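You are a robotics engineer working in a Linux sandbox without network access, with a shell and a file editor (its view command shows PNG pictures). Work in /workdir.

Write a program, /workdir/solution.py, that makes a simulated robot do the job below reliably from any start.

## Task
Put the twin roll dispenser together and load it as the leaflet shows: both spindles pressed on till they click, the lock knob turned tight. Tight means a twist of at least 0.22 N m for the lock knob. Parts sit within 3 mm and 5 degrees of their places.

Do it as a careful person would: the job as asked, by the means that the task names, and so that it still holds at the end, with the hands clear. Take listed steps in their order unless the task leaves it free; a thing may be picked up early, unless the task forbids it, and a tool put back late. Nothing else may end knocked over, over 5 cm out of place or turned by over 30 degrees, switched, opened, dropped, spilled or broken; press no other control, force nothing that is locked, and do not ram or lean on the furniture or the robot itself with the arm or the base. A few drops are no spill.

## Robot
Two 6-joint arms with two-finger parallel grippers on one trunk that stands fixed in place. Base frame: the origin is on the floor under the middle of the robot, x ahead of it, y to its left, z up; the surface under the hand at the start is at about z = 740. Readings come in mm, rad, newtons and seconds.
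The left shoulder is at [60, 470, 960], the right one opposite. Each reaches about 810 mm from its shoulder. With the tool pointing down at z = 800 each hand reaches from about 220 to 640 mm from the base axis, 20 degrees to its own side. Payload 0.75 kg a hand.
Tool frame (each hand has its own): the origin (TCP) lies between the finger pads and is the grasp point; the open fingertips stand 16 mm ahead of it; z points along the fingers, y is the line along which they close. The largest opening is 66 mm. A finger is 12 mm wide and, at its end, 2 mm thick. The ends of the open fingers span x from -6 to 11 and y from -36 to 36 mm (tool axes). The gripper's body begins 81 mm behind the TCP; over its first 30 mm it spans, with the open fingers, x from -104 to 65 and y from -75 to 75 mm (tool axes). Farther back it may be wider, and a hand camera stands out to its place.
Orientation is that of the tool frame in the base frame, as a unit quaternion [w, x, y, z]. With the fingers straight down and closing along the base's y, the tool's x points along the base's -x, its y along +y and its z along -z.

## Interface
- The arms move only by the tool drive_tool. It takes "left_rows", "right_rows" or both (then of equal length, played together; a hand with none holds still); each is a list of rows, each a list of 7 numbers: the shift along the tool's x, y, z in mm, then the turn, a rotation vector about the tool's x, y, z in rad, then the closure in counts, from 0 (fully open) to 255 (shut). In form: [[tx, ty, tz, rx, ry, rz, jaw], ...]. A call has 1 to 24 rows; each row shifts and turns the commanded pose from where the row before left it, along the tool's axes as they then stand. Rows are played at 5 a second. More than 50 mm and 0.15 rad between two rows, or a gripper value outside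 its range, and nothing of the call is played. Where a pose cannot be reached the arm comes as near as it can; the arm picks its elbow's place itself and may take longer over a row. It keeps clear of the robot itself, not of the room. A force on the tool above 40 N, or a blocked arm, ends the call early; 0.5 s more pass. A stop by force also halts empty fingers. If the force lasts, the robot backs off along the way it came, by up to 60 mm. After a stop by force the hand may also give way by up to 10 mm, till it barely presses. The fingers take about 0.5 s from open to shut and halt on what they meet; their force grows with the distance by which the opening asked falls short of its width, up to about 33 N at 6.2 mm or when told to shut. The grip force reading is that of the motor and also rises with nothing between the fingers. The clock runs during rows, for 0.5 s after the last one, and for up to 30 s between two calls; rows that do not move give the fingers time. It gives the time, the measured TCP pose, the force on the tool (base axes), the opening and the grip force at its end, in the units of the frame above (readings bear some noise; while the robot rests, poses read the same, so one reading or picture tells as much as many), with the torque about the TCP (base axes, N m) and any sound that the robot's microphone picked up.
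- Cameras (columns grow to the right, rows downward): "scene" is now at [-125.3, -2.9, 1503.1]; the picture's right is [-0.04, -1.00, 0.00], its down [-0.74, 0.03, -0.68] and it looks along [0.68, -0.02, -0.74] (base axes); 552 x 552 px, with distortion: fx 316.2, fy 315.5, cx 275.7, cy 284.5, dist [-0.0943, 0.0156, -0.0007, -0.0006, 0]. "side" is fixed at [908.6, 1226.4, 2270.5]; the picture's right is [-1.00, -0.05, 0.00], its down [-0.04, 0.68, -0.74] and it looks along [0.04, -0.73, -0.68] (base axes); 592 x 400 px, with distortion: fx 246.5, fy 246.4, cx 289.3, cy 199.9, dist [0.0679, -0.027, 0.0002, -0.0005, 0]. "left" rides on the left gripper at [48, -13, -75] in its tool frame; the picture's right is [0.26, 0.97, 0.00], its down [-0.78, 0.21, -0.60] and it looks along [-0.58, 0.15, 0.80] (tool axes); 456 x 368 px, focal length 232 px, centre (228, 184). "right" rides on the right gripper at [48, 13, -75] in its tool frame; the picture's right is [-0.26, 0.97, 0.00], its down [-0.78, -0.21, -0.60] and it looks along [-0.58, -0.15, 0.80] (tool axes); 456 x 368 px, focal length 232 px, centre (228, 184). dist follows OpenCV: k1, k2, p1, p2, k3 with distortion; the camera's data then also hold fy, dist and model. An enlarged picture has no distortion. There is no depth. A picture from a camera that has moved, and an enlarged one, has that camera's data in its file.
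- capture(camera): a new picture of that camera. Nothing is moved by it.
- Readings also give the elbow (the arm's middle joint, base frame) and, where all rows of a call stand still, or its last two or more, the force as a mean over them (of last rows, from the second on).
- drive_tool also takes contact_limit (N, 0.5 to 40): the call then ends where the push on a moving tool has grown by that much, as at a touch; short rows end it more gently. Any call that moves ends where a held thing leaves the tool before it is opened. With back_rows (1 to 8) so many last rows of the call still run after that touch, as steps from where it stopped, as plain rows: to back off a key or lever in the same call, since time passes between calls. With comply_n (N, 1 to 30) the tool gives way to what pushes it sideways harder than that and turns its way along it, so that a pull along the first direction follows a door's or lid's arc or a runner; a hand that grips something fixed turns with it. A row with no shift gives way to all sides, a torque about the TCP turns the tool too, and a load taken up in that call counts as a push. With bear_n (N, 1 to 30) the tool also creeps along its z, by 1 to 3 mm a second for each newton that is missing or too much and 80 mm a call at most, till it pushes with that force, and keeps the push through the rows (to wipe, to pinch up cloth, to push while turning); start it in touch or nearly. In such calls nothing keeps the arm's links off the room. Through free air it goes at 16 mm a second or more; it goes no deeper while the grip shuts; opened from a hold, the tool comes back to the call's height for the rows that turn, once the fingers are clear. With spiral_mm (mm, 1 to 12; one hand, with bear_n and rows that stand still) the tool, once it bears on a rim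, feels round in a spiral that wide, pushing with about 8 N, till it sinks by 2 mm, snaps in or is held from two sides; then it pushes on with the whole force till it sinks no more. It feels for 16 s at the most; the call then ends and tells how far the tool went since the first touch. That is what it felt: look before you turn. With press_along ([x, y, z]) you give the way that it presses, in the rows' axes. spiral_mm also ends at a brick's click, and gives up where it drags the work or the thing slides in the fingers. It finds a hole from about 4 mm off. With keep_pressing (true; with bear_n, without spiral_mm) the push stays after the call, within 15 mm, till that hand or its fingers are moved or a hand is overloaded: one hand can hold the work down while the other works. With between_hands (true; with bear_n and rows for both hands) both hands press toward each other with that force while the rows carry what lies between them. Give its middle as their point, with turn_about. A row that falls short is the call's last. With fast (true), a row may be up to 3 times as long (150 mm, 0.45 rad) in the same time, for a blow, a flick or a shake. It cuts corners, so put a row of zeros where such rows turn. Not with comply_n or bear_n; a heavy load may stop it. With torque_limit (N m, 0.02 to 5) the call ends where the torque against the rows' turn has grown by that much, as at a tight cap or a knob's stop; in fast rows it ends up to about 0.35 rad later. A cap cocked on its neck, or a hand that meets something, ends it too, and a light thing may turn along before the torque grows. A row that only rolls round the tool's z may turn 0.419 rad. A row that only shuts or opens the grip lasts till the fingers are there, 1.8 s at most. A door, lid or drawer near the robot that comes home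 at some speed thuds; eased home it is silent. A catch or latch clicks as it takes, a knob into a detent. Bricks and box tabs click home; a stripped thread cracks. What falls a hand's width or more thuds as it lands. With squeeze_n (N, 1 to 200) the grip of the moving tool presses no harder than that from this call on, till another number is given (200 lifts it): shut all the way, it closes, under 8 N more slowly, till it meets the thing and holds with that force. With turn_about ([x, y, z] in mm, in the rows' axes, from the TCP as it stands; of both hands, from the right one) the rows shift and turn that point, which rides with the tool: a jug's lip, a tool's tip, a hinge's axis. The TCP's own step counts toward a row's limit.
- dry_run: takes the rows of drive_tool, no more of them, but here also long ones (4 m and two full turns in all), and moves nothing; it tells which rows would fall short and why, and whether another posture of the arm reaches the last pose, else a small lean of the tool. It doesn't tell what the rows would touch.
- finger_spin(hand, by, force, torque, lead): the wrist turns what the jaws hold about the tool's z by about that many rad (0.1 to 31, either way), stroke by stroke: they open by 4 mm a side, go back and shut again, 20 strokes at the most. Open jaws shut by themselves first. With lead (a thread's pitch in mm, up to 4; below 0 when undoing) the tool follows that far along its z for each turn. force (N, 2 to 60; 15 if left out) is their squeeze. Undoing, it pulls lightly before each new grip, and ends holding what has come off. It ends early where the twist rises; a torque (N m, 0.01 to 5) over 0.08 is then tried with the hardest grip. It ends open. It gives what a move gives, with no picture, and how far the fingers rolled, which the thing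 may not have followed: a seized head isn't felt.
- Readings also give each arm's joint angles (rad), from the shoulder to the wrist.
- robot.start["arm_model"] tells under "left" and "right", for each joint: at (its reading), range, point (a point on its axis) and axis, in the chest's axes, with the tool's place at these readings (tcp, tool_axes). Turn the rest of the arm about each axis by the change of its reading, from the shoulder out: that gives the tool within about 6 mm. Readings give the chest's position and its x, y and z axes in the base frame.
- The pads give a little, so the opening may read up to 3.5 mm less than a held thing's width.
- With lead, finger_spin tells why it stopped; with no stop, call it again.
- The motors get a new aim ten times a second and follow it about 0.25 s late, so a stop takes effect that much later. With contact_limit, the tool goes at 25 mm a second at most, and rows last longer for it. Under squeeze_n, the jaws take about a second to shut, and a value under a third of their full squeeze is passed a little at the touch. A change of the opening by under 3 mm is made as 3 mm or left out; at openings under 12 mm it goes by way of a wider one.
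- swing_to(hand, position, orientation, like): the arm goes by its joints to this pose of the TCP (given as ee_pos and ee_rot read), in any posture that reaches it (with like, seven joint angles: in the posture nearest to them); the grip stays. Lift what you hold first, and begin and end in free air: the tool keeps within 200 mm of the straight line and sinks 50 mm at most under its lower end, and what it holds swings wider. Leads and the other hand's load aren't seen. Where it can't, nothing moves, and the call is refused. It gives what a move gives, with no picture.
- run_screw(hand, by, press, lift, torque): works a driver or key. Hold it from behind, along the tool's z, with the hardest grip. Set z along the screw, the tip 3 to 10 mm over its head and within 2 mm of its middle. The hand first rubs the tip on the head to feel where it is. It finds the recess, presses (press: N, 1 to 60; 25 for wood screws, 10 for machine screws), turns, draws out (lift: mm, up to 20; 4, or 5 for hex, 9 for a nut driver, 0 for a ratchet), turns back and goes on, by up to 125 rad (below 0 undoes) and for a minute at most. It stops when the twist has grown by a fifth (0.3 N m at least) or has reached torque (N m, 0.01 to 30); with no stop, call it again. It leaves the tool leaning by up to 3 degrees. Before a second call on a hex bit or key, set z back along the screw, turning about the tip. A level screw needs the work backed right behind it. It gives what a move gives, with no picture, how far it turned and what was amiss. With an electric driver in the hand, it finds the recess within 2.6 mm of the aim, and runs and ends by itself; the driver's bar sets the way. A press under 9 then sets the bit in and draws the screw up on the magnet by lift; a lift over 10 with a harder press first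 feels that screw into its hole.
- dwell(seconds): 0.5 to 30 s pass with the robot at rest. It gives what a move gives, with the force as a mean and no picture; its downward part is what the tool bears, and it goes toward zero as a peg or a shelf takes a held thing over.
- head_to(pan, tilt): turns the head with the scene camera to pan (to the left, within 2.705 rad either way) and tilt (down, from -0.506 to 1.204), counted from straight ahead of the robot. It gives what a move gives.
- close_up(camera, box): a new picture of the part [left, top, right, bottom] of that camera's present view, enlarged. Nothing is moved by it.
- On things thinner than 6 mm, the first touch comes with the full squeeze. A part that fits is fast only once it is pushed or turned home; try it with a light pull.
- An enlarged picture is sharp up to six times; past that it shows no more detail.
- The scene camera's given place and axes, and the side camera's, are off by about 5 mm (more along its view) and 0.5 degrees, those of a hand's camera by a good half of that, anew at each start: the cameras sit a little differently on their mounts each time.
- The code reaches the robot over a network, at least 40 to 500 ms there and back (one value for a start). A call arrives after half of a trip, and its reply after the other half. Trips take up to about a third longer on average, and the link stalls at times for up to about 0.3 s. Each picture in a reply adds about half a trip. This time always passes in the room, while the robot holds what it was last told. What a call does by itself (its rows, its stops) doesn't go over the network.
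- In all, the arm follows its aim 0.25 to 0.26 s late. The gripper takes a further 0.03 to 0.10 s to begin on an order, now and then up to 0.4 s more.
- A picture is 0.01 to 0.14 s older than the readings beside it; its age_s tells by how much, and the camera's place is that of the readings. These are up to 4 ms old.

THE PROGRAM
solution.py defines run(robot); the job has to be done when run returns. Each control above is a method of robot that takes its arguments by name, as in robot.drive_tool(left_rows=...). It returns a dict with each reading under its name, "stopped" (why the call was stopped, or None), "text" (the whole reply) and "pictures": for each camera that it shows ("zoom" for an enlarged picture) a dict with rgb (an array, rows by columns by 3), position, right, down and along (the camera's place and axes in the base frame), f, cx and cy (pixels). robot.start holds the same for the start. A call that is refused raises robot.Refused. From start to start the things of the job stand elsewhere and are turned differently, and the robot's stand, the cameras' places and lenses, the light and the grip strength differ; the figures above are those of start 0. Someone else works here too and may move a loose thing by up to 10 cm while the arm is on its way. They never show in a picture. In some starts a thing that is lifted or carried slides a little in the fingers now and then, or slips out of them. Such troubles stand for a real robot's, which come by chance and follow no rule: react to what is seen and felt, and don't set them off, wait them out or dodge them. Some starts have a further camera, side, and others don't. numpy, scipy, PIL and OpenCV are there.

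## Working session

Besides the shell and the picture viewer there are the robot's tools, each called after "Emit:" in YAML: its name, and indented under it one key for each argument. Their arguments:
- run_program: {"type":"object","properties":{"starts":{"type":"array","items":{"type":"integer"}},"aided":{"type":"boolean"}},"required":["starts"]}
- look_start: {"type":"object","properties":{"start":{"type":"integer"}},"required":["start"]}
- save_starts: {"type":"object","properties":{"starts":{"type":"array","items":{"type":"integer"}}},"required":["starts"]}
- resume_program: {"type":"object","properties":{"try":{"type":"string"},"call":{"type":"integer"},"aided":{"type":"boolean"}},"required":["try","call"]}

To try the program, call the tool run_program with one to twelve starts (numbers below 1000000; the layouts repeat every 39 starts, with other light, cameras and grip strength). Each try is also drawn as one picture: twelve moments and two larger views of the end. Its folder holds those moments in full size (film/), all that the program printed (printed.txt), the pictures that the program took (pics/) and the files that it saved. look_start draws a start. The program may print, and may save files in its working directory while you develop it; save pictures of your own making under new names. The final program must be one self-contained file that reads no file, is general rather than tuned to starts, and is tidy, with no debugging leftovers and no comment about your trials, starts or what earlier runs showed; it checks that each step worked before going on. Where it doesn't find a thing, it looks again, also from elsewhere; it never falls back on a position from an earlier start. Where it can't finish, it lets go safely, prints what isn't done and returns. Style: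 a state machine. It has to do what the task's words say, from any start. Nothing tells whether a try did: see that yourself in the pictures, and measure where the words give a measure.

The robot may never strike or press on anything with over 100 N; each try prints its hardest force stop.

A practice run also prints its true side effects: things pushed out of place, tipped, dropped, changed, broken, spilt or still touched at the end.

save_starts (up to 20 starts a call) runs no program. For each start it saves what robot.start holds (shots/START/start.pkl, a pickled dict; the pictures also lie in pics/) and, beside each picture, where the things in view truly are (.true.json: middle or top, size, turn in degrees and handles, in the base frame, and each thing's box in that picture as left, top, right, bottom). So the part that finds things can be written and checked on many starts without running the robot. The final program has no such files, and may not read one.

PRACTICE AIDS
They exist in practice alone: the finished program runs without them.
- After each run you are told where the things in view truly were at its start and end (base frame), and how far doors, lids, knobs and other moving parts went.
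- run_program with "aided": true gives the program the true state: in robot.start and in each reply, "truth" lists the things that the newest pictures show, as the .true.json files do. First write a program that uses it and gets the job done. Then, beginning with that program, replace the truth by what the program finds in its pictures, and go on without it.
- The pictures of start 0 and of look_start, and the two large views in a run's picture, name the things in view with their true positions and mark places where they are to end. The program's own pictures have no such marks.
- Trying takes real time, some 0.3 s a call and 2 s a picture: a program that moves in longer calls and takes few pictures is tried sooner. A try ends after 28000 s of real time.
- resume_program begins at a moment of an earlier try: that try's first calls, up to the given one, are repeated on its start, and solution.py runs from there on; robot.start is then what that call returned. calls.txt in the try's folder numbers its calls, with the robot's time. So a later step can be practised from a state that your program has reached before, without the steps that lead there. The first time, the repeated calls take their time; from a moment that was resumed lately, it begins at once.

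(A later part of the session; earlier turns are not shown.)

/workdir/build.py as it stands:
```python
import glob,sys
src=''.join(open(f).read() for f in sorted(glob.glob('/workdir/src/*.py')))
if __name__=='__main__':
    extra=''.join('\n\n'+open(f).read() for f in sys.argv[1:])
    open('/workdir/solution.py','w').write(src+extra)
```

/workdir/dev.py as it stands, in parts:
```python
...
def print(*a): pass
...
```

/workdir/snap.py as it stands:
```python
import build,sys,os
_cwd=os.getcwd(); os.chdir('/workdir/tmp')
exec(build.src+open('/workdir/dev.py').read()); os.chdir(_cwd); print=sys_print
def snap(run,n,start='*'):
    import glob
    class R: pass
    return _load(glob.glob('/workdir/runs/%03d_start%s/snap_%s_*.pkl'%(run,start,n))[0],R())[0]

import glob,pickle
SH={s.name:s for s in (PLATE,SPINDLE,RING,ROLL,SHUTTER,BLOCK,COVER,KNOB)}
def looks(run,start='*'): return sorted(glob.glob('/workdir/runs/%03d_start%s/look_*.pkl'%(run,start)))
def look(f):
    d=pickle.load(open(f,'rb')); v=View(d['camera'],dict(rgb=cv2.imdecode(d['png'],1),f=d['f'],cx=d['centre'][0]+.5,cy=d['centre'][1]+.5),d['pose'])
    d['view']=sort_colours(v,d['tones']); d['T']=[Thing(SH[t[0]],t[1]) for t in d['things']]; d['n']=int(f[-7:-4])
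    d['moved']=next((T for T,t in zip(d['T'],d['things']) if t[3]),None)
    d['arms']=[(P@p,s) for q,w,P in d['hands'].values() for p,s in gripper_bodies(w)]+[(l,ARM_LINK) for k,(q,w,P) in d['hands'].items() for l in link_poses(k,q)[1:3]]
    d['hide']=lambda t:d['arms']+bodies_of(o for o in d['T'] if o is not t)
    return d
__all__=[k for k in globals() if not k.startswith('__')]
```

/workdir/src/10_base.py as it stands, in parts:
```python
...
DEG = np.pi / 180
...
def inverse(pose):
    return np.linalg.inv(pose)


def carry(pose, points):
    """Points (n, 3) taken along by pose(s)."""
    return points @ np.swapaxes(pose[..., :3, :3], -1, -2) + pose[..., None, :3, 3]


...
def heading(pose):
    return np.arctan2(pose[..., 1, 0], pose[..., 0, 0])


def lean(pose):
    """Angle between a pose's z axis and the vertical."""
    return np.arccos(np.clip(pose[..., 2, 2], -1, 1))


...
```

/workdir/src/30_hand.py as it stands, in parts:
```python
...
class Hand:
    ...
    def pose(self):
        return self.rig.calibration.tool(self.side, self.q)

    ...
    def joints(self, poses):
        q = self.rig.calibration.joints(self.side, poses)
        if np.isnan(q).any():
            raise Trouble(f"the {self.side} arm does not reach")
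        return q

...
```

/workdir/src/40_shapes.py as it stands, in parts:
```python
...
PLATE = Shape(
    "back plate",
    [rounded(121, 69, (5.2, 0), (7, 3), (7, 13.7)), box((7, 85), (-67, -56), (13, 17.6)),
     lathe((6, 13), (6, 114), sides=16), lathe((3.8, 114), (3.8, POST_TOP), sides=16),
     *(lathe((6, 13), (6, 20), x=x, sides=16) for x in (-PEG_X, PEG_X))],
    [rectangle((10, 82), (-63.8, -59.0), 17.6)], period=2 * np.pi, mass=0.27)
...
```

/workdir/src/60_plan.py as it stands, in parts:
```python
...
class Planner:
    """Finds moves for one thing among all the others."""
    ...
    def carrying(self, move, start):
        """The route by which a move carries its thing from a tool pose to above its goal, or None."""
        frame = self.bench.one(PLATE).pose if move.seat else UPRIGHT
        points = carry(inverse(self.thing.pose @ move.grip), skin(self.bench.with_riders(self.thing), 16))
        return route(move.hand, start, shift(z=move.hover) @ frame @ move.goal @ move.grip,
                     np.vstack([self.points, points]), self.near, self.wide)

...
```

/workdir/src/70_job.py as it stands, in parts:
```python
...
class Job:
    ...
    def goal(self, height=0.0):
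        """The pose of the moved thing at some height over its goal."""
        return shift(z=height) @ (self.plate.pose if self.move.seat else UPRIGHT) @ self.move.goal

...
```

```bash
cd /workdir && python3 brief.py 54 | cut -c1-260 | grep -v "^$" | head -150
```

```text
== 054_start0
58  roll R [ 360. -630.] 3.0 0->0: (0.26 19mm 11°) (0.27 15mm 7°) (0.56 24mm 11°) (0.26 9mm 3°) (0.34 23mm 13°) (0.59 6mm 4°) (0.54 13mm 10°) (0.44 15mm 12°) (0.24 9mm 4°) (0.18 11mm 4°)
86  knob R [ 525. -660.] 3.1 0->0: (0.67 1mm 1°)
114  plate R [330. 0.] 46.0 15->15: (0.96 1mm 0°)
140  spindle L 1.5 28->64: (0.74 0mm 0°) (0.73 0mm 0°).. chk 0.84 z-5.8 t2.3
176  spindle L [344.97 611. ] 7.2 28->28: ! 187 stopped in row 8 (left hand): the held thing left t <<TROUBLE the left hand was stopped: stopped in row 8 (left hand): the h>>
196  spindle L 3.8 56->35: (0.84 2mm 3°) (0.80 0mm 0°)... chk 0.84 z-5.7 t2.2
230  ring L 0.4 10->10 rise 9: (0.78 1mm 0°) (0.88 0mm 0°).. chk None z-0.9 t0.2
271  ring L 1.4 9->9 rise 25: (0.76 4mm 0°) (0.82 0mm 1°)... chk 0.92 z0.8 t1.3
321  roll R 0.6 0->0 rise 16: (0.57 4mm 0°) (0.54 10mm 12°) (0.59 10mm 10°) (0.53 19mm 24°) (0.19 7mm 6°) (0.55 1mm 0°) (0.53 9mm 12°) (0.58 9mm 10°) (0.27 12mm 15°) (0.25 15mm 7°).. chk 0.88 z-1.9 t0.4
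361  roll L 0.6 0->0 rise 16: (0.26 11mm 4°) (0.29 15mm 1°) (0.13 6mm 12°) (0.28 14mm 7°) (0.08 5mm 5°) <<TROUBLE the roll does not show in the hand>> ! 374 stopped in row 24 (left hand): the held thing left  <<TROUBLE the left hand was stopped: stopped in row
383  roll L 0.6 0->0 rise 16: (0.53 2mm 2°) (0.38 7mm 9°) (0.53 10mm 10°) (0.37 14mm 21°) (0.18 9mm 9°) (0.51 1mm 1°) (0.41 7mm 6°) (0.57 9mm 12°) (0.36 14mm 16°) (0.17 7mm 9°).. chk 0.85 z-1.9 t0.2
428  shutter R 1.0 0->1: (0.95 1mm 1°) (0.92 1mm 0°)...... chk 0.94 z-1.0 t0.5
463  cover R 0.0 10->10: (0.97 1mm 0°) (0.97 0mm 0°) (0.97 1mm 0°).. chk 0.98 z0.0 t0.0 chk 0.98 z0.5 t0.0
530  knob R 0.0 0->0: (0.76 4mm 2°) (0.77 0mm 1°) thread s s s s s s s ! 638 stopped in row 6 (right hand): the torque grew by t tighten chk 0.53 z-0.6 t0.8 <<end 663 calls 1145s sim 885s real seated 9>>
== 054_start1
58  spindle L 2.9 28->64: (0.56 1mm 1°) (0.56 4mm 13°) (0.44 5mm 10°) (0.20 6mm 7°) (0.24 6mm 7°) (0.55 0mm 0°) (0.55 5mm 12°) (0.45 4mm 12°) (0.21 5mm 8°) (0.23 6mm 7°).. chk 0.78 z-6.1 t0.5
94  spindle L [379. 569.97] 5.1 5->5: (0.69 1mm 0°)
121  spindle L 2.0 35->54: (0.58 2mm 1°) (0.58 4mm 10°) (0.58 7mm 11°) (0.31 7mm 6°) (0.55 11mm 21°) (0.39 0mm 0°) (0.38 5mm 10°) (0.39 5mm 10°) (0.19 6mm 5°) (0.26 10mm 15°) (0.42 1mm 0°) (0.42 4mm 10°) (0.42 6mm 10°) (0.22 6mm 6°) (0.34 11mm 19°)......... ch
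174  ring L 0.6 20->20 rise 9: (0.83 0mm 0°) (0.92 0mm 0°).. chk None z-1.9 t0.2
214  roll L [630. 570.] 0.0 0->0: (0.73 2mm 1°)
239  knob L [480. 645.] 4.4 20->20: (0.46 1mm 3°) (0.43 3mm 7°) (0.46 2mm 4°) (0.33 3mm 1°) (0.37 2mm 2°)
267  plate L [345. 60.] 4.7 30->30: (0.14 4mm 2°) (0.22 3mm 3°) (0.10 4mm 2°) (0.19 3mm 2°) (0.06 3mm 1°) <<TROUBLE the back plate does not show in the hand>> <<TROUBLE there is no way for the left hand>> <<TROUBLE there is no way for the left hand>> <<TROUBLE
== 054_start10
58  ring L [525. 615.] 3.0 0->0: (0.83 1mm 2°)
85  knob R [ 570. -465.] 3.0 0->0: (0.56 1mm 1°) (0.49 3mm 1°) (0.62 1mm 4°) (0.41 4mm 0°) (0.53 2mm 10°)
110  spindle R [ 424. -510.03] 4.2 5->5: (0.76 1mm 1°)
138  plate L [345. 15.] 8.7 15->15: (0.97 0mm 0°)
164  plate L [345. 15.] 8.2 0->0: (0.94 0mm 0°)
196  spindle L 1.6 28->65: (0.73 1mm 0°) (0.70 0mm 0°).. chk 0.83 z-5.0 t2.0
228  spindle R [ 439. -540.03] 4.2 5->5: (0.77 1mm 1°)
253  spindle R 2.1 28->64: (0.63 2mm 0°) (0.63 6mm 12°) (0.63 3mm 12°) (0.44 7mm 20°) (0.38 4mm 13°) (0.65 1mm 0°)... chk 0.82 z-5.3 t1.1
288  ring L 0.4 0->0 rise 9: (0.75 0mm 2°) (0.83 0mm 1°).. chk 0.93 z0.9 t1.4
334  ring L 1.3 9->9 rise 25: (0.76 0mm 0°) (0.81 1mm 0°).. chk None z-0.8 t0.1
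378  roll L 0.6 0->0 rise 16: (0.63 3mm 1°) (0.63 9mm 12°) (0.46 7mm 7°) (0.29 12mm 11°) (0.28 8mm 6°) (0.64 1mm 1°) (0.63 10mm 12°) (0.50 8mm 8°) (0.24 9mm 13°) (0.28 11mm 8°).. chk 0.85 z-2.5 t0.3
422  roll L 0.8 0->0 rise 16: (0.50 7mm 2°) (0.51 6mm 10°) (0.49 11mm 12°) (0.27 11mm 11°) (0.16 9mm 10°) (0.48 0mm 0°) (0.48 10mm 11°) (0.37 5mm 5°) (0.23 7mm 8°) (0.34 15mm 14°).. chk 0.73 z-10.7 t1.0
458  shutter R 0.9 19->20: (0.90 2mm 1°) (0.86 1mm 0°).. <<TROUBLE the right arm does not reach>> <<TROUBLE there is no way for the right hand>> <<TROUBLE there is no way for the right hand>> <<TROUBLE there is no way for the right hand>> <<TROUBLE there is no
== 054_start11
58  roll L [630. 570.] 3.0 0->0: (0.59 4mm 3°) (0.45 10mm 12°) (0.59 10mm 9°) (0.23 5mm 8°) (0.24 15mm 13°)
87  spindle L [454. 615.03] 4.3 5->5: (0.61 1mm 0°) (0.61 4mm 12°) (0.61 3mm 12°) (0.27 2mm 11°) (0.37 3mm 14°)
115  plate R [495. 90.] 41.5 45->45: ! 124 stopped in row 24 (right hand): the force on the to <<TROUBLE the right hand was stopped: stopped in row 24 (right hand): th>> <<TROUBLE there is no way for the right hand>> <<TROUBLE there is no way for the right han
== 054_start13
58  plate L [525. 510.] 15.8 45->45: ! 67 stopped in row 11 (left hand): the force on the tool <<TROUBLE the left hand was stopped: stopped in row 11 (left hand): the >> <<TROUBLE there is no way for the left hand>> <<TROUBLE there is no way for the left hand>
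== 054_start2
58  ring L [555. 600.] 3.0 0->0: (0.78 2mm 0°)
84  spindle L [450. 473.] 4.2 5->5: (0.76 1mm 1°)
110  plate R [420. 135.] 15.2 45->45: (0.91 0mm 0°)
134  spindle L 1.0 45->45: (0.70 0mm 0°) (0.69 0mm 0°).... chk 0.81 z-5.2 t1.1
176  spindle L 1.7 25->64: (0.83 1mm 0°) (0.83 1mm 0°).. chk 0.82 z-5.3 t1.6
216  ring L 0.4 0->0 rise 9: (0.81 2mm 2°) (0.90 0mm 0°).. chk None z0.1 t0.1
255  ring L 0.4 0->0 rise 9: (0.73 0mm 1°) (0.79 0mm 1°).. chk None z-0.7 t0.2
291  roll L 0.6 0->0 rise 16: (0.42 3mm 0°) (0.42 7mm 12°) (0.44 9mm 8°) (0.27 10mm 9°) (0.18 6mm 6°) (0.46 4mm 1°) (0.37 9mm 11°) (0.49 7mm 9°) (0.21 4mm 8°) (0.19 5mm 5°) (0.46 6mm 1°) (0.56 9mm 12°) (0.51 8mm 9°) (0.24 4mm 8°) (0.19 7mm 6°) (0.55 3mm 1°) (0
339  plate L [390. -15.] 2.1 15->15: (0.95 3mm 2°)
369  roll L 1.2 0->0 rise 16: (0.50 6mm 2°) (0.49 8mm 11°) (0.34 10mm 6°) (0.29 9mm 8°) (0.28 13mm 7°) (0.52 1mm 1°) (0.51 10mm 12°) (0.38 8mm 7°) (0.29 12mm 13°) (0.27 11mm 7°).. chk 0.78 z-7.5 t0.8
412  shutter R 0.9 20->20: (0.88 2mm 1°) (0.84 1mm 0°)........ chk 0.90 z-4.0 t0.4
453  cover R 0.4 20->20: ! 462 stopped in row 6 (right hand): the held thing left  <<TROUBLE the right hand was stopped: stopped in row 6 (right hand): the>>
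471  cover R 0.4 20->20: ! 480 stopped in row 11 (right hand): the held thing left <<TROUBLE the right hand was stopped: stopped in row 11 (right hand): th>>
489  cover R 0.2 20->20: (0.94 1mm 1°) (0.95 0mm 0°)... chk 0.98 z0.0 t0.0 chk 0.97 z1.1 t0.2
538  knob R 0.1 0->0: (0.66 1mm 0°) (0.75 1mm 1°) thread s s s s s s s ! 640 stopped in row 6 (right hand): the torque grew by t tighten chk 0.72 z-1.4 t2.9 <<end 671 calls 1208s sim 927s real seated 9>>
== 054_start3
58  roll L [405. 630.] 3.0 0->0: (0.40 3mm 1°) (0.42 8mm 10°) (0.41 7mm 11°) (0.23 13mm 17°) (0.18 7mm 7°)
83  spindle L [344.97 446. ] 4.3 5->5: (0.73 2mm 2°)
110  plate R [480. 105.] 15.9 45->45: <<TROUBLE the back plate is no longer where it was>>
122  plate R [480. 105.] 15.9 45->45: <<TROUBLE the back plate is no longer where it was>>
134  plate R [480. 105.] 15.9 45->45: <<TROUBLE the back plate is no longer where it was>>
146  plate R [480. 105.] 15.9 45->45: <<TROUBLE the back plate is no longer where it was>>
158  plate R [480. 105.] 15.9 45->45: <<TROUBLE the back plate is no longer where it was>>
170  plate R [480. 105.] 15.9 45->45: <<TROUBLE the back plate is no longer where it was>>
182  plate R [480. 105.] 15.9 45->45: <<TROUBLE the back plate is no longer where it was>>
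194  plate R [480. 105.] 15.9 45->45: <<TROUBLE the back plate is no longer where it was>>
206  plate R [480. 105.] 15.9 45->45: <<TROUBLE the back plate is no longer where it was>>
218  plate R [480. 105.] 15.9 45->45: <<TROUBLE the back plate is no longer where it was>>
230  plate R [480. 105.] 15.9 45->45: <<TROUBLE the back plate is no longer where it was>>
242  plate R [480. 105.] 15.9 45->45: <<TROUBLE the back plate is no longer where it was>>
254  plate R [480. 105.] 15.9 45->45: <<TROUBLE the back plate is no longer where it was>>
266  plate R [480. 105.] 15.9 45->45: <<TROUBLE the back plate is no longer where it was>>
278  plate R [480. 105.] 15.9 45->45: <<TROUBLE the back plate is no longer where it was>>
290  plate R [480. 105.] 15.9 45->45: <<TROUBLE the back plate is no longer where it was>>
302  plate R [480. 105.] 15.9 45->45: <<TROUBLE the back plate is no longer where it was>>
314  plate R [480. 105.] 15.9 45->45: <<TROUBLE the back plate is no longer where it was>>
326  plate R [480. 105.] 15.9 45->45: <<TROUBLE the back plate is no longer where it was>>
338  plate R [480. 105.] 15.9 45->45: <<TROUBLE the back plate is no longer where it was>> give_up <<end 346 calls 749s sim 537s real seated 0>>
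== 054_start4
58  roll L [315. 585.] 3.0 0->0: (0.43 1mm 0°) (0.42 7mm 8°) (0.46 7mm 9°) (0.30 11mm 14°) (0.20 7mm 3°)
83  spindle L [480. 533.] 4.2 5->5: (0.81 2mm 0°)
112  spindle R [ 390. -593.] 4.2 5->5: (0.71 2mm 1°)
141  plate R [345. 15.] 12.0 45->45: (0.09 3mm 0°) (0.17 1mm 1°) (0.06 4mm 1°) (0.95 7mm 11°) (0.94 1mm 1°)
174  spindle L 1.0 45->44: (0.74 1mm 0°) (0.74 0mm 0°).. chk 0.81 z-5.4 t1.7
206  spindle R 1.0 45->45: (0.71 3mm 0°) (0.69 0mm 0°).. chk 0.84 z-6.4 t0.3
242  ring L 0.4 0->0 rise 9: (0.75 1mm 0°) (0.86 0mm 0°).. chk None z-0.8 t0.7
283  ring L 0.9 20->20 rise 9: (0.78 1mm 1°) (0.89 0mm 1°).. chk None z-1.3 t0.5
329  roll L 0.6 0->0 rise 16: (0.50 1mm 0°) (0.50 9mm 11°) (0.50 8mm 10°) (0.23 6mm 10°) (0.38 16mm 15°) (0.47 0mm 0°) (0.47 9mm 12°) (0.49 7mm 10°) (0.26 8mm 12°) (0.34 15mm 16°).. chk 0.91 z-2.2 t0.2
371  roll L 0.7 0->0 rise 16: (0.63 2mm 1°) (0.63 9mm 12°) (0.52 11mm 7°) (0.38 15mm 21°) (0.23 13mm 9°) <<TROUBLE the left arm does not reach>> <<TROUBLE there is no way for the left hand>> <<TROUBLE there is no way for the left hand>> <<TROUBLE there is no w
== 054_start5
58  roll L [315. 585.] 3.0 0->0: (0.49 1mm 0°) (0.39 7mm 9°) (0.40 14mm 13°) (0.27 10mm 15°) (0.24 9mm 2°)
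82  ring L [435. 615.] 4.0 0->0: (0.75 1mm 1°)
109  spindle R [ 420. -548.] 4.2 5->5: (0.79 1mm 0°)
135  spindle L [405. 502.] 4.2 5->5: (0.74 0mm 0°)
160  plate R [345. 15.] 7.7 15->15: (0.93 1mm 0°)
185  spindle R 1.0 45->45: (0.74 1mm 0°) (0.73 0mm 0°).. chk 0.85 z-5.0 t1.9
221  spindle L 1.8 28->65: (0.76 0mm 0°) (0.76 0mm 0°).. chk 0.86 z-6.4 t1.1
256  ring L 0.4 0->0 rise 9: (0.76 1mm 0°) (0.86 0mm 1°).. chk None z-0.5 t0.3
302  ring L 1.2 9->9 rise 25: (0.77 0mm 0°) (0.80 0mm 0°).. chk None z-0.3 t0.1
350  roll L 0.6 0->0 rise 16: (0.61 1mm 0°) (0.61 9mm 12°) (0.52 10mm 11°) (0.25 9mm 8°) (0.23 9mm 6°) (0.59 0mm 0°) (0.54 10mm 12°) (0.46 10mm 10°) (0.30 10mm 12°) (0.23 9mm 5°).. chk 0.90 z-2.6 t0.1
387  roll L 0.8 0->0 rise 16: (0.58 4mm 1°) (0.43 6mm 10°) (0.57 13mm 12°) (0.38 14mm 19°) (0.16 13mm 5°) (0.56 1mm 0°) (0.43 9mm 10°) (0.55 11mm 11°) (0.26 9mm 11°) (0.29 15mm 13°).. chk 0.74 z-1.0 t0.9
423  shutter R 1.0 9->10: (0.97 1mm 0°) (0.93 1mm 0°)....... <<TROUBLE the shutter does not stand in its slot>> (0.98 1mm 0°) (0.93 1mm 0°)...... chk 0.93 z-3.6 t1.3
491  cover R 0.7 9->9: (0.95 1mm 0°) (0.95 0mm 0°)... chk 0.98 z0.0 t0.0 chk 0.98 z-0.2 t0.1
537  knob R 0.2 0->0: (0.86 1mm 1°) (0.83 0mm 1°) thread s s s s s s s ! 640 stopped in row 7 (right hand): the torque grew by t tighten tighten chk 0.57 z-1.2 t0.5 <<end 678 calls 1310s sim 993s real seated 9>>
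== 054_start6
58  roll L [600. 390.] 3.0 0->0: (0.60 1mm 1°) (0.49 6mm 10°) (0.60 10mm 12°) (0.32 14mm 20°) (0.32 13mm 9°)
82  plate L [465. 120.] 21.1 45->45: (0.91 1mm 0°)
111  spindle R [ 344.97 -184. ] 4.6 21->21: (0.84 1mm 1°)
137  spindle R 1.2 45->44: (0.71 1mm 0°) (0.75 0mm 0°)..... chk 0.85 z-4.9 t2.4
174  spindle R [ 435.03 -101. ] 9.5 37->37: (0.67 1mm 1°)
201  spindle L 1.6 25->64: (0.65 0mm 0°) (0.71 0mm 0°).. chk 0.84 z-6.7 t0.8
241  ring L 0.4 0->0 rise 9: (0.77 1mm 0°) (0.88 3mm 0°).. chk None z-0.5 t0.3
283  ring L 1.1 29->29 rise 9: (0.70 1mm 1°) (0.72 0mm 2°).. chk None z-1.1 t0.3
325  roll L 0.6 0->0 rise 16: ! 338 stopped in row 8 (left hand): the held thing left t <<TROUBLE the left hand was stopped: stopped in row 8 (left hand): the h>>
347  roll L 0.6 0->0 rise 16: (0.54 2mm 1°) (0.55 10mm 12°) (0.55 9mm 12°) (0.27 8mm 8°) (0.20 2mm 7°) (0.60 0mm 0°) (0.60 9mm 12°) (0.60 9mm 12°) (0.40 16mm 22°) (0.22 4mm 8°).. chk 0.82 z-0.9 t0.1
387  plate L [405. -45.] 2.8 15->15: (0.95 1mm 0°)
418  roll L [480. 225.] 5.0 15->15: (0.31 14mm 6°) (0.32 15mm 7°) (0.15 4mm 0°) (0.13 7mm 0°) (0.10 4mm 2°) (0.31 2mm 0°) (0.16 5mm 6°) (0.24 4mm 5°) (0.13 6mm 2°) (0.24 12mm 7°)
448  roll L 0.6 0->0 rise 16: (0.74 2mm 2°) (0.71 1mm 0°).. chk 0.83 z-2.0 t0.1
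489  shutter R 1.0 0->0: (0.87 1mm 0°) (0.83 1mm 0°)........ chk 0.90 z-6.7 t0.2
533  cover R 0.1 10->10: (0.95 5mm 3°) (0.95 0mm 0°).. chk 0.98 z0.0 t0.0 chk 0.98 z-0.4 t0.1
585  knob R [ 480. -600.] 5.3 20->20: (0.57 1mm 3°) (0.50 3mm 12°) (0.58 2mm 7°) (0.35 3mm 3°) (0.37 3mm 6°)
615  knob R 0.0 0->0: (0.72 2mm 3°) (0.83 0mm 0°) thread s s s s s s s ! 708 stopped in row 7 (right hand): the torque grew by t tighten chk 0.60 z-0.9 t3.1 <<end 735 calls 1282s sim 987s real seated 9>>
== 054_start7
58  ring L [405. 255.] 3.0 0->0: (0.82 1mm 2°)
83  spindle L [424. 600.03] 4.2 5->5: (0.77 0mm 0°)
111  plate R [345. 15.] 43.4 0->0: (0.97 1mm 0°)
140  spindle L 1.2 45->45: (0.71 1mm 0°) (0.70 0mm 0°).. chk 0.86 z-5.5 t1.8
171  spindle L [314.97 416. ] 4.6 5->5: (0.74 1mm 0°)
195  spindle L 1.4 44->45: (0.87 2mm 0°) (0.85 0mm 0°)... chk 0.86 z-5.3 t1.9
229  ring L 0.4 0->0 rise 9: (0.72 1mm 1°) (0.84 0mm 0°).. chk 0.99 z0.6 t0.9
272  ring L 1.1 20->20 rise 9: (0.77 1mm 0°) (0.91 0mm 0°).. chk None z-0.0 t0.1
317  plate R [345. 15.] 42.9 0->0: (0.97 1mm 0°)
347  roll L 0.6 0->0 rise 16: (0.30 3mm 6°) (0.13 5mm 3°) (0.36 16mm 6°) (0.12 4mm 1°) (0.14 4mm 1°) <<TROUBLE the roll does not show in the hand>> ! 360 stopped in row 24 (left hand): the held thing left  <<TROUBLE the left hand was stopped: stopped in row 24
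369  roll L 0.6 0->0 rise 16: (0.72 1mm 1°) (0.74 1mm 0°).. chk 0.83 z-2.1 t0.1
413  roll L [360. 315.] 7.0 29->29: (0.62 11mm 9°) (0.30 13mm 8°) (0.69 9mm 5°) (0.58 2mm 2°) (0.58 11mm 13°) (0.46 10mm 9°) (0.25 9mm 5°) (0.25 13mm 6°)
443  roll L 0.7 0->0 rise 16: (0.65 2mm 1°) (0.55 7mm 10°) (0.46 11mm 8°) (0.46 15mm 21°) (0.22 11mm 4°) (0.63 0mm 0°) (0.44 6mm 9°) (0.44 10mm 7°) (0.44 16mm 20°) (0.27 13mm 8°).. chk 0.84 z-1.0 t0.3
486  shutter R 1.0 0->0: (0.98 1mm 0°) (0.92 1mm 0°)....... chk 0.93 z-1.5 t0.1
526  cover R 0.2 10->10: (0.95 1mm 1°) (0.97 0mm 0°).... chk 0.96 z0.0 t0.0 chk 0.96 z1.3 t0.1
587  knob R 0.1 0->0: (0.75 1mm 1°) (0.80 0mm 0°) thread s s s s s s s ! 720 stopped in row 8 (right hand): the torque grew by t tighten chk 0.74 z-1.3 t2.2 <<end 748 calls 1455s sim 1061s real seated 9>>
== 054_start9
58  plate L [450. 465.] 18.0 45->45: ! 69 stopped in row 9 (left hand): the force on the tool  <<TROUBLE the left hand was stopped: stopped in row 9 (left hand): the f>> ! 70 stopped in row 8 (left hand): the force on the tool  <<TROUBLE the left hand was stop
```

```bash
cd /workdir; ls runs/054_start9 | head -60 | tr '\n' ' '
```

```text
calls.log calls.txt film film.png look_061.pkl map.jpg pics printed.txt snap_0_calibrate.pkl snap_54_survey.pkl snap_58_approach.pkl snap_58_check.pkl snap_58_choose.pkl snap_61_grip.pkl snap_68_transport.pkl snap_69_recover.pkl snap_69_survey.pkl snap_70_recover.pkl snap_70_survey.pkl snap_71_recover.pkl snap_71_survey.pkl snap_72_give_up.pkl snap_72_recover.pkl snap_72_survey.pkl solution.py trace.txt v_61_left.jpg 
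```

```bash
cd /workdir && for s in 9 11 13; do echo == $s; grep -E "^(6[0-9]|7[0-2]|12[0-5]) " runs/054_start$s/calls.log | cut -c1-220 | tail -12; done; python3 - <<'E'
from tools import *
import inspect,tools
print([k for k in dir(tools) if not k.startswith('_')])
E
```

```text
== 9
60 93.6 drive_tool left {} p[585.1, -19.3, 932.2] F[2.0, -0.8, 1.4] w36.0 g0.0  
62 95.8 drive_tool left {} p[586.3, -17.4, 919.6] F[0.8, -0.3, 2.2] w36.0 g0.0  
63 97.7 drive_tool left {} p[587.2, -16.7, 900.5] F[1.5, -2.1, 2.0] w36.0 g0.0  
64 99.7 drive_tool left {} p[588.3, -15.5, 882.5] F[1.6, -1.3, 2.7] w36.0 g0.1  
65 101.2 drive_tool left {} p[588.2, -15.1, 878.2] F[1.1, -1.7, 2.8] w36.0 g0.1  
66 102.7 drive_tool left {} p[588.3, -15.3, 876.9] F[-2.3, 4.1, 0.1] w36.0 g0.1  
67 104.3 drive_tool left {} p[587.1, -16.4, 878.6] F[10.4, -8.8, -2.7] w36.0 g0.0  
68 105.7 drive_tool left {'squeeze_n': 200.0} p[586.8, -16.0, 878.5] F[12.8, -10.0, -0.6] w6.9 g24.0  
69 108.3 drive_tool left {} p[587.2, 11.4, 895.7] F[-8.6, 6.5, -1.9] w6.9 g24.1 stopped in row 9 (left hand): the force on the tool passed its limit at 40 N (the readings are from after the stop); the commanded pose is n
70 110.8 drive_tool left {} p[585.8, 17.1, 903.6] F[-5.8, 3.2, -2.9] w6.9 g23.6 stopped in row 8 (left hand): the force on the tool passed its limit at 40 N (the readings are from after the stop); the commanded pose is n
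71 113.5 drive_tool left {} p[582.1, 17.1, 928.3] F[-9.3, 7.6, -3.7] w6.9 g24.1 stopped in row 10 (left hand): the force on the tool passed its limit at 40 N (the readings are from after the stop); the commanded pose is 
72 115.9 drive_tool left {} p[585.4, 38.9, 926.2] F[-5.8, 3.4, -3.7] w6.9 g23.9 stopped in row 8 (left hand): the force on the tool passed its limit at 40 N (the readings are from after the stop); the commanded pose is n
== 11
66 102.2 drive_tool left {} p[454.6, 201.3, 834.9] F[0.6, -0.3, 3.1] w45.9 g0.0  
67 103.8 drive_tool left {} p[453.9, 201.6, 834.0] F[1.1, -1.2, 1.8] w45.9 g0.1  
68 105.3 drive_tool left {} p[454.2, 201.8, 833.9] F[-4.4, 3.2, 0.7] w45.9 g0.1  
69 108.0 drive_tool left {'squeeze_n': 8} p[455.3, 202.6, 834.0] F[-4.6, 1.9, 2.0] w29.4 g5.6  
70 113.7 drive_tool left {} p[576.4, 387.6, 966.8] F[-8.9, 1.5, -4.0] w29.1 g4.6  
71 117.5 drive_tool left {} p[602.9, 546.3, 931.6] F[-0.7, 0.5, -0.3] w28.3 g7.5  
120 216.5 drive_tool right {} p[550.7, -68.4, 900.8] F[0.3, 1.2, 2.5] w36.1 g0.0  
121 218.5 drive_tool right {} p[550.5, -68.5, 885.2] F[0.5, 1.3, 2.5] w36.1 g0.1  
122 220.0 drive_tool right {} p[550.3, -68.6, 877.5] F[-0.3, 0.5, 2.7] w36.1 g0.1  
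123 221.3 drive_tool right {'squeeze_n': 200.0} p[550.1, -68.6, 876.4] F[-5.7, -8.3, 1.0] w7.0 g32.8  
124 227.4 drive_tool right {} p[490.4, 58.5, 908.0] F[-1.4, -1.2, -2.0] w7.0 g32.9 stopped in row 24 (right hand): the force on the tool passed its limit at 40 N (the readings are from after the stop); the commanded pose
125 231.6 drive_tool right {} p[491.6, 59.1, 917.9] F[-8.0, -8.3, -3.7] w7.0 g33.6  ['stops so far: 1, the hardest at 40 N']
== 13
60 82.1 drive_tool left {} p[499.3, -107.1, 932.8] F[-6.2, 8.1, 0.1] w35.9 g0.1  
62 83.9 drive_tool left {} p[503.3, -104.7, 927.9] F[-0.8, 2.3, 2.5] w35.9 g0.0  
63 85.7 drive_tool left {} p[503.6, -105.3, 907.2] F[0.5, -2.0, 2.8] w35.9 g0.0  
64 87.5 drive_tool left {} p[503.7, -104.6, 889.7] F[-0.7, -0.3, 3.0] w35.9 g0.1  
65 88.9 drive_tool left {} p[503.5, -103.9, 884.9] F[1.7, -1.7, 2.9] w35.9 g0.1  
66 90.1 drive_tool left {'squeeze_n': 200.0} p[503.5, -103.9, 884.3] F[-5.5, 6.2, 2.5] w6.6 g33.0  
67 93.0 drive_tool left {} p[509.3, -79.9, 900.6] F[0.6, -1.7, -1.4] w6.6 g32.4 stopped in row 11 (left hand): the force on the tool passed its limit at 40 N (the readings are from after the stop); the commanded pose is 
68 98.8 drive_tool left {} p[512.4, -51.7, 946.6] F[-4.3, 4.3, -3.4] w6.6 g33.1 stopped in row 13 (left hand): the force on the tool passed its limit at 40 N (the readings are from after the stop); the commanded pose is 
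['Image', 'cv2', 'im', 'json', 'load', 'np', 'pickle', 'plot', 'sheet', 'truth']
```

View /workdir/runs/054_start9/film.png

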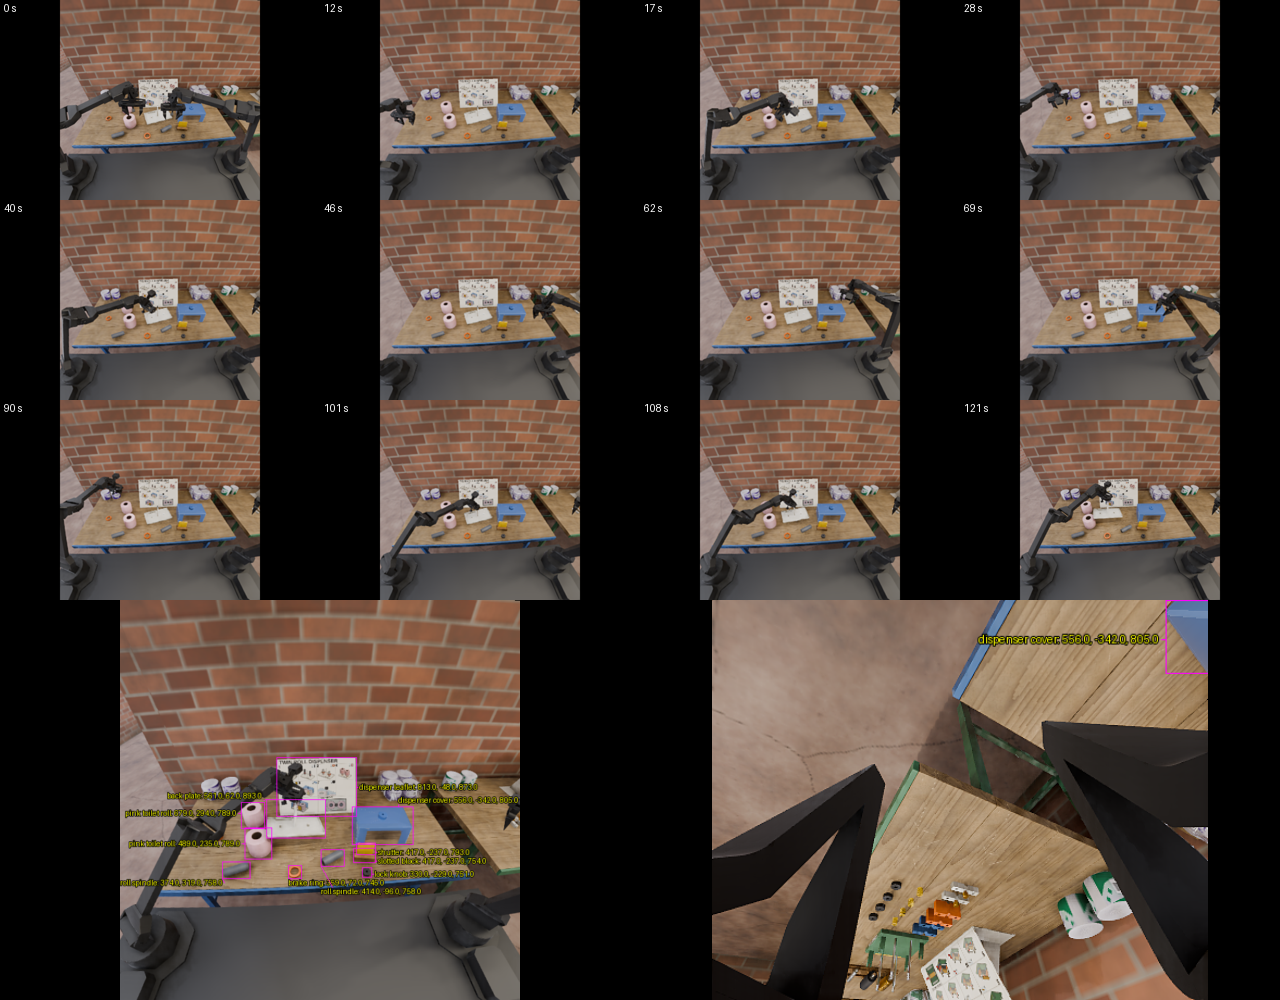

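```bash
cd /workdir && cat > an19.py <<'E'
from snap import *
import sys
for s,n in ((9,68),(11,123),(13,66)):
    j=snap(54,n,s); m=j.move; h=m.hand
    m.grip=inverse(m.thing.local)
    P=Planner(j.rig,j.bench,m.thing).carrying(m,h.pose)
    q=h.joints(P)
    print(s,'plate',m.thing.pose[:3,3].round(),round(heading(m.thing.pose)/DEG),'goal',m.goal[:3,3],round(heading(m.goal)/DEG))
    for i,(p,qq) in enumerate(zip(P,q)):
        if i<30:
            T=p@m.thing.local
            print(i,p[:3,3].round(),qq.round(2),'plate z',T[2,3].round(),'tilt',round(lean(T)/DEG),'minz',carry(T,PLATE.points)[:,2].min().round())
E
python3 an19.py; tail -3 runs/054_start9/printed.txt; grep -n "stops so far\|hardest" runs/054_start{9,11,13}/calls.txt | head
```

```text
9 plate [588. -21. 740.] 105 goal [450. 465. 740.] 105
0 [586. -18. 878.] [ 0.73  0.97  0.8   0.12  0.58 -0.07] plate z 740.0 tilt 0 minz 740.0
1 [586. -18. 894.] [ 0.73  0.96  0.78  0.12  0.62 -0.07] plate z 756.0 tilt 0 minz 756.0
2 [586. -18. 910.] [ 0.73  0.94  0.75  0.11  0.66 -0.06] plate z 772.0 tilt 0 minz 772.0
3 [586. -18. 910.] [ 0.73  0.94  0.75  0.11  0.66 -0.06] plate z 772.0 tilt 0 minz 772.0
4 [586. -18. 910.] [ 0.73  0.94  0.75  0.11  0.66 -0.06] plate z 772.0 tilt 0 minz 772.0
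5 [586. -18. 910.] [ 0.73  0.94  0.75  0.11  0.66 -0.06] plate z 772.0 tilt 0 minz 772.0
6 [592.  18. 960.] [ 0.67  0.83  0.78  0.15  0.79 -0.14] plate z 822.0 tilt 2 minz 817.0
7 [595.  54. 998.] [ 0.62  0.74  0.81  0.19  0.89 -0.2 ] plate z 860.0 tilt 4 minz 850.0
8 [ 593.   91. 1007.] [ 0.57  0.65  0.93  0.23  0.89 -0.28] plate z 869.0 tilt 6 minz 854.0
9 [ 588.  126. 1014.] [ 0.51  0.56  1.05  0.27  0.9  -0.36] plate z 876.0 tilt 7 minz 858.0
10 [ 579.  161. 1019.] [ 0.46  0.47  1.17  0.32  0.9  -0.44] plate z 882.0 tilt 8 minz 861.0
11 [ 569.  193. 1023.] [ 0.41  0.39  1.27  0.36  0.91 -0.52] plate z 886.0 tilt 9 minz 863.0
12 [ 557.  223. 1025.] [ 0.35  0.32  1.37  0.41  0.92 -0.59] plate z 889.0 tilt 10 minz 863.0
13 [ 544.  251. 1026.] [ 0.3   0.25  1.47  0.45  0.93 -0.67] plate z 890.0 tilt 11 minz 863.0
14 [ 531.  277. 1027.] [ 0.24  0.19  1.55  0.49  0.94 -0.75] plate z 891.0 tilt 11 minz 864.0
15 [ 518.  300. 1028.] [ 0.19  0.14  1.62  0.53  0.95 -0.82] plate z 892.0 tilt 11 minz 865.0
16 [ 506.  321. 1030.] [ 0.14  0.09  1.69  0.57  0.97 -0.89] plate z 893.0 tilt 11 minz 867.0
17 [ 495.  341. 1032.] [ 0.08  0.04  1.74  0.61  0.98 -0.95] plate z 895.0 tilt 10 minz 871.0
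18 [ 485.  359. 1030.] [ 0.03  0.01  1.8   0.65  0.99 -1.02] plate z 893.0 tilt 9 minz 871.0
19 [ 477.  376. 1028.] [-0.02 -0.02  1.85  0.69  1.   -1.1 ] plate z 891.0 tilt 9 minz 870.0
20 [ 470.  392. 1025.] [-0.08 -0.05  1.89  0.73  1.   -1.17] plate z 887.0 tilt 8 minz 870.0
21 [ 464.  407. 1018.] [-0.13 -0.06  1.94  0.78  0.99 -1.25] plate z 881.0 tilt 6 minz 866.0
22 [ 460.  422. 1003.] [-0.19 -0.06  2.01  0.84  0.96 -1.36] plate z 865.0 tilt 5 minz 854.0
23 [456. 437. 997.] [-0.24 -0.07  2.05  0.89  0.95 -1.45] plate z 859.0 tilt 3 minz 852.0
24 [452. 452. 952.] [-0.29 -0.    2.16  1.03  0.86 -1.67] plate z 814.0 tilt 2 minz 810.0
25 [449. 468. 946.] [-0.35 -0.    2.19  1.09  0.85 -1.77] plate z 808.0 tilt 0 minz 808.0
26 [449. 468. 946.] [-0.35 -0.    2.19  1.09  0.85 -1.77] plate z 808.0 tilt 0 minz 808.0
27 [449. 468. 946.] [-0.35 -0.    2.19  1.09  0.85 -1.77] plate z 808.0 tilt 0 minz 808.0
28 [449. 468. 946.] [-0.35 -0.    2.19  1.09  0.85 -1.77] plate z 808.0 tilt 0 minz 808.0
29 [449. 468. 932.] [-0.34  0.03  2.21  1.13  0.83 -1.83] plate z 794.0 tilt 0 minz 794.0
11 plate [555. -77. 740.] 174 goal [495.  90. 740.] -85
0 [554. -76. 876.] [ 0.89  0.94  0.86 -0.8   1.15  1.56] plate z 740.0 tilt 0 minz 740.0
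1 [554. -76. 889.] [ 0.89  0.93  0.85 -0.79  1.17  1.54] plate z 753.0 tilt 0 minz 753.0
2 [554. -76. 901.] [ 0.89  0.91  0.83 -0.78  1.19  1.52] plate z 765.0 tilt 0 minz 765.0
3 [554. -76. 914.] [ 0.89  0.9   0.81 -0.77  1.21  1.49] plate z 778.0 tilt 0 minz 778.0
4 [554. -76. 914.] [ 0.89  0.9   0.81 -0.77  1.21  1.49] plate z 778.0 tilt 0 minz 778.0
5 [554. -76. 914.] [ 0.89  0.9   0.81 -0.77  1.21  1.49] plate z 778.0 tilt 0 minz 778.0
6 [554. -76. 914.] [ 0.89  0.9   0.81 -0.77  1.21  1.49] plate z 778.0 tilt 0 minz 778.0
7 [550. -71. 934.] [ 0.89  0.89  0.74 -0.7   1.26  1.34] plate z 798.0 tilt 4 minz 789.0
8 [546. -64. 931.] [ 0.89  0.89  0.72 -0.63  1.26  1.23] plate z 796.0 tilt 7 minz 778.0
9 [542. -58. 934.] [ 0.88  0.9   0.69 -0.57  1.27  1.12] plate z 800.0 tilt 10 minz 775.0
10 [538. -51. 938.] [ 0.88  0.9   0.64 -0.5   1.29  1.  ] plate z 805.0 tilt 13 minz 775.0
11 [534. -44. 941.] [ 0.87  0.91  0.61 -0.44  1.3   0.9 ] plate z 809.0 tilt 16 minz 774.0
12 [530. -36. 942.] [ 0.87  0.92  0.57 -0.38  1.31  0.8 ] plate z 812.0 tilt 18 minz 773.0
13 [526. -28. 945.] [ 0.87  0.93  0.53 -0.32  1.33  0.7 ] plate z 816.0 tilt 19 minz 774.0
14 [522. -20. 948.] [ 0.86  0.94  0.48 -0.26  1.34  0.6 ] plate z 820.0 tilt 21 minz 773.0
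15 [519. -12. 950.] [ 0.86  0.96  0.44 -0.21  1.35  0.51] plate z 822.0 tilt 21 minz 773.0
16 [515.  -4. 951.] [ 0.85  0.97  0.41 -0.15  1.36  0.42] plate z 824.0 tilt 22 minz 772.0
17 [512.   5. 951.] [ 0.85  0.99  0.38 -0.1   1.35  0.34] plate z 825.0 tilt 22 minz 772.0
18 [509.  13. 949.] [ 0.84  0.99  0.39 -0.04  1.32  0.26] plate z 822.0 tilt 22 minz 769.0
19 [506.  21. 951.] [0.84 1.   0.37 0.01 1.32 0.17] plate z 823.0 tilt 21 minz 772.0
20 [503.  30. 947.] [0.84 0.99 0.4  0.06 1.27 0.09] plate z 819.0 tilt 20 minz 770.0
21 [501.  38. 949.] [0.83 1.   0.39 0.12 1.25 0.  ] plate z 820.0 tilt 18 minz 774.0
22 [499.  46. 947.] [ 0.83  0.99  0.42  0.17  1.2  -0.09] plate z 816.0 tilt 17 minz 775.0
23 [497.  54. 943.] [ 0.82  0.98  0.46  0.22  1.15 -0.18] plate z 811.0 tilt 14 minz 775.0
24 [496.  61. 939.] [ 0.82  0.98  0.5   0.28  1.09 -0.28] plate z 805.0 tilt 12 minz 775.0
25 [495.  69. 934.] [ 0.82  0.98  0.54  0.34  1.03 -0.39] plate z 799.0 tilt 9 minz 776.0
26 [495.  76. 928.] [ 0.81  0.98  0.58  0.4   0.97 -0.5 ] plate z 792.0 tilt 7 minz 776.0
27 [495.  82. 921.] [ 0.81  0.98  0.61  0.47  0.91 -0.62] plate z 785.0 tilt 3 minz 777.0
28 [495.  89. 913.] [ 0.8   0.99  0.64  0.54  0.86 -0.74] plate z 777.0 tilt 0 minz 777.0
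29 [495.  89. 913.] [ 0.8   0.99  0.64  0.54  0.86 -0.74] plate z 777.0 tilt 0 minz 777.0
13 plate [ 502. -106.  740.] 2 goal [525. 510. 740.] 2
0 [ 500. -104.  878.] [ 0.89  1.    0.75  0.14  0.58 -0.17] plate z 740.0 tilt 0 minz 740.0
1 [ 500. -104.  894.] [ 0.89  0.98  0.73  0.14  0.62 -0.17] plate z 756.0 tilt 0 minz 756.0
2 [ 500. -104.  909.] [ 0.89  0.97  0.7   0.13  0.66 -0.16] plate z 771.0 tilt 0 minz 771.0
3 [ 500. -104.  925.] [ 0.89  0.96  0.66  0.12  0.7  -0.15] plate z 787.0 tilt 0 minz 787.0
4 [ 500. -104.  925.] [ 0.89  0.96  0.66  0.12  0.7  -0.15] plate z 787.0 tilt 0 minz 787.0
5 [ 500. -104.  925.] [ 0.89  0.96  0.66  0.12  0.7  -0.15] plate z 787.0 tilt 0 minz 787.0
6 [ 500. -104.  925.] [ 0.89  0.96  0.66  0.12  0.7  -0.15] plate z 787.0 tilt 0 minz 787.0
7 [515. -68. 985.] [ 0.84  0.86  0.64  0.14  0.86 -0.19] plate z 847.0 tilt 2 minz 844.0
8 [ 524.  -31. 1011.] [ 0.78  0.76  0.73  0.16  0.91 -0.25] plate z 873.0 tilt 4 minz 866.0
9 [ 530.    8. 1012.] [ 0.73  0.65  0.9   0.2   0.88 -0.33] plate z 874.0 tilt 6 minz 865.0
10 [ 531.   46. 1015.] [ 0.67  0.56  1.05  0.23  0.86 -0.4 ] plate z 877.0 tilt 7 minz 865.0
11 [ 528.   84. 1021.] [ 0.62  0.47  1.17  0.26  0.87 -0.47] plate z 884.0 tilt 8 minz 868.0
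12 [ 523.  120. 1023.] [ 0.57  0.38  1.29  0.29  0.87 -0.54] plate z 886.0 tilt 10 minz 868.0
13 [ 515.  154. 1028.] [ 0.51  0.31  1.38  0.32  0.88 -0.61] plate z 892.0 tilt 11 minz 871.0
14 [ 506.  186. 1029.] [ 0.46  0.24  1.48  0.36  0.9  -0.68] plate z 893.0 tilt 11 minz 870.0
15 [ 497.  215. 1018.] [ 0.4   0.18  1.59  0.4   0.88 -0.76] plate z 882.0 tilt 12 minz 857.0
16 [ 488.  241. 1017.] [ 0.35  0.13  1.66  0.43  0.89 -0.83] plate z 882.0 tilt 13 minz 855.0
17 [ 480.  265. 1016.] [ 0.3   0.09  1.72  0.46  0.91 -0.9 ] plate z 881.0 tilt 13 minz 852.0
18 [ 473.  287. 1013.] [ 0.24  0.06  1.77  0.49  0.93 -0.97] plate z 878.0 tilt 13 minz 849.0
19 [ 469.  306. 1008.] [ 0.19  0.03  1.81  0.53  0.94 -1.04] plate z 873.0 tilt 13 minz 843.0
20 [ 466.  324. 1004.] [ 0.13  0.02  1.84  0.56  0.95 -1.11] plate z 869.0 tilt 13 minz 840.0
21 [ 465.  341. 1000.] [ 0.08  0.02  1.86  0.59  0.97 -1.18] plate z 864.0 tilt 12 minz 836.0
22 [467. 358. 995.] [ 0.02  0.03  1.87  0.63  0.98 -1.25] plate z 860.0 tilt 11 minz 832.0
23 [471. 374. 990.] [-0.03  0.05  1.88  0.66  0.99 -1.32] plate z 854.0 tilt 11 minz 829.0
24 [476. 391. 985.] [-0.08  0.07  1.87  0.7   1.01 -1.4 ] plate z 848.0 tilt 10 minz 825.0
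25 [483. 409. 979.] [-0.14  0.1   1.86  0.73  1.02 -1.47] plate z 842.0 tilt 8 minz 821.0
26 [491. 427. 972.] [-0.19  0.14  1.84  0.77  1.03 -1.54] plate z 835.0 tilt 7 minz 817.0
27 [500. 447. 965.] [-0.25  0.18  1.82  0.8   1.04 -1.62] plate z 827.0 tilt 5 minz 813.0
28 [509. 467. 956.] [-0.3   0.23  1.8   0.84  1.05 -1.69] plate z 818.0 tilt 4 minz 809.0
29 [517. 489. 947.] [-0.35  0.28  1.77  0.88  1.06 -1.77] plate z 809.0 tilt 2 minz 804.0
TROUBLE there is no way for the left hand
TROUBLE there is no way for the left hand
end 73 calls 121s sim 130s real seated 0
```

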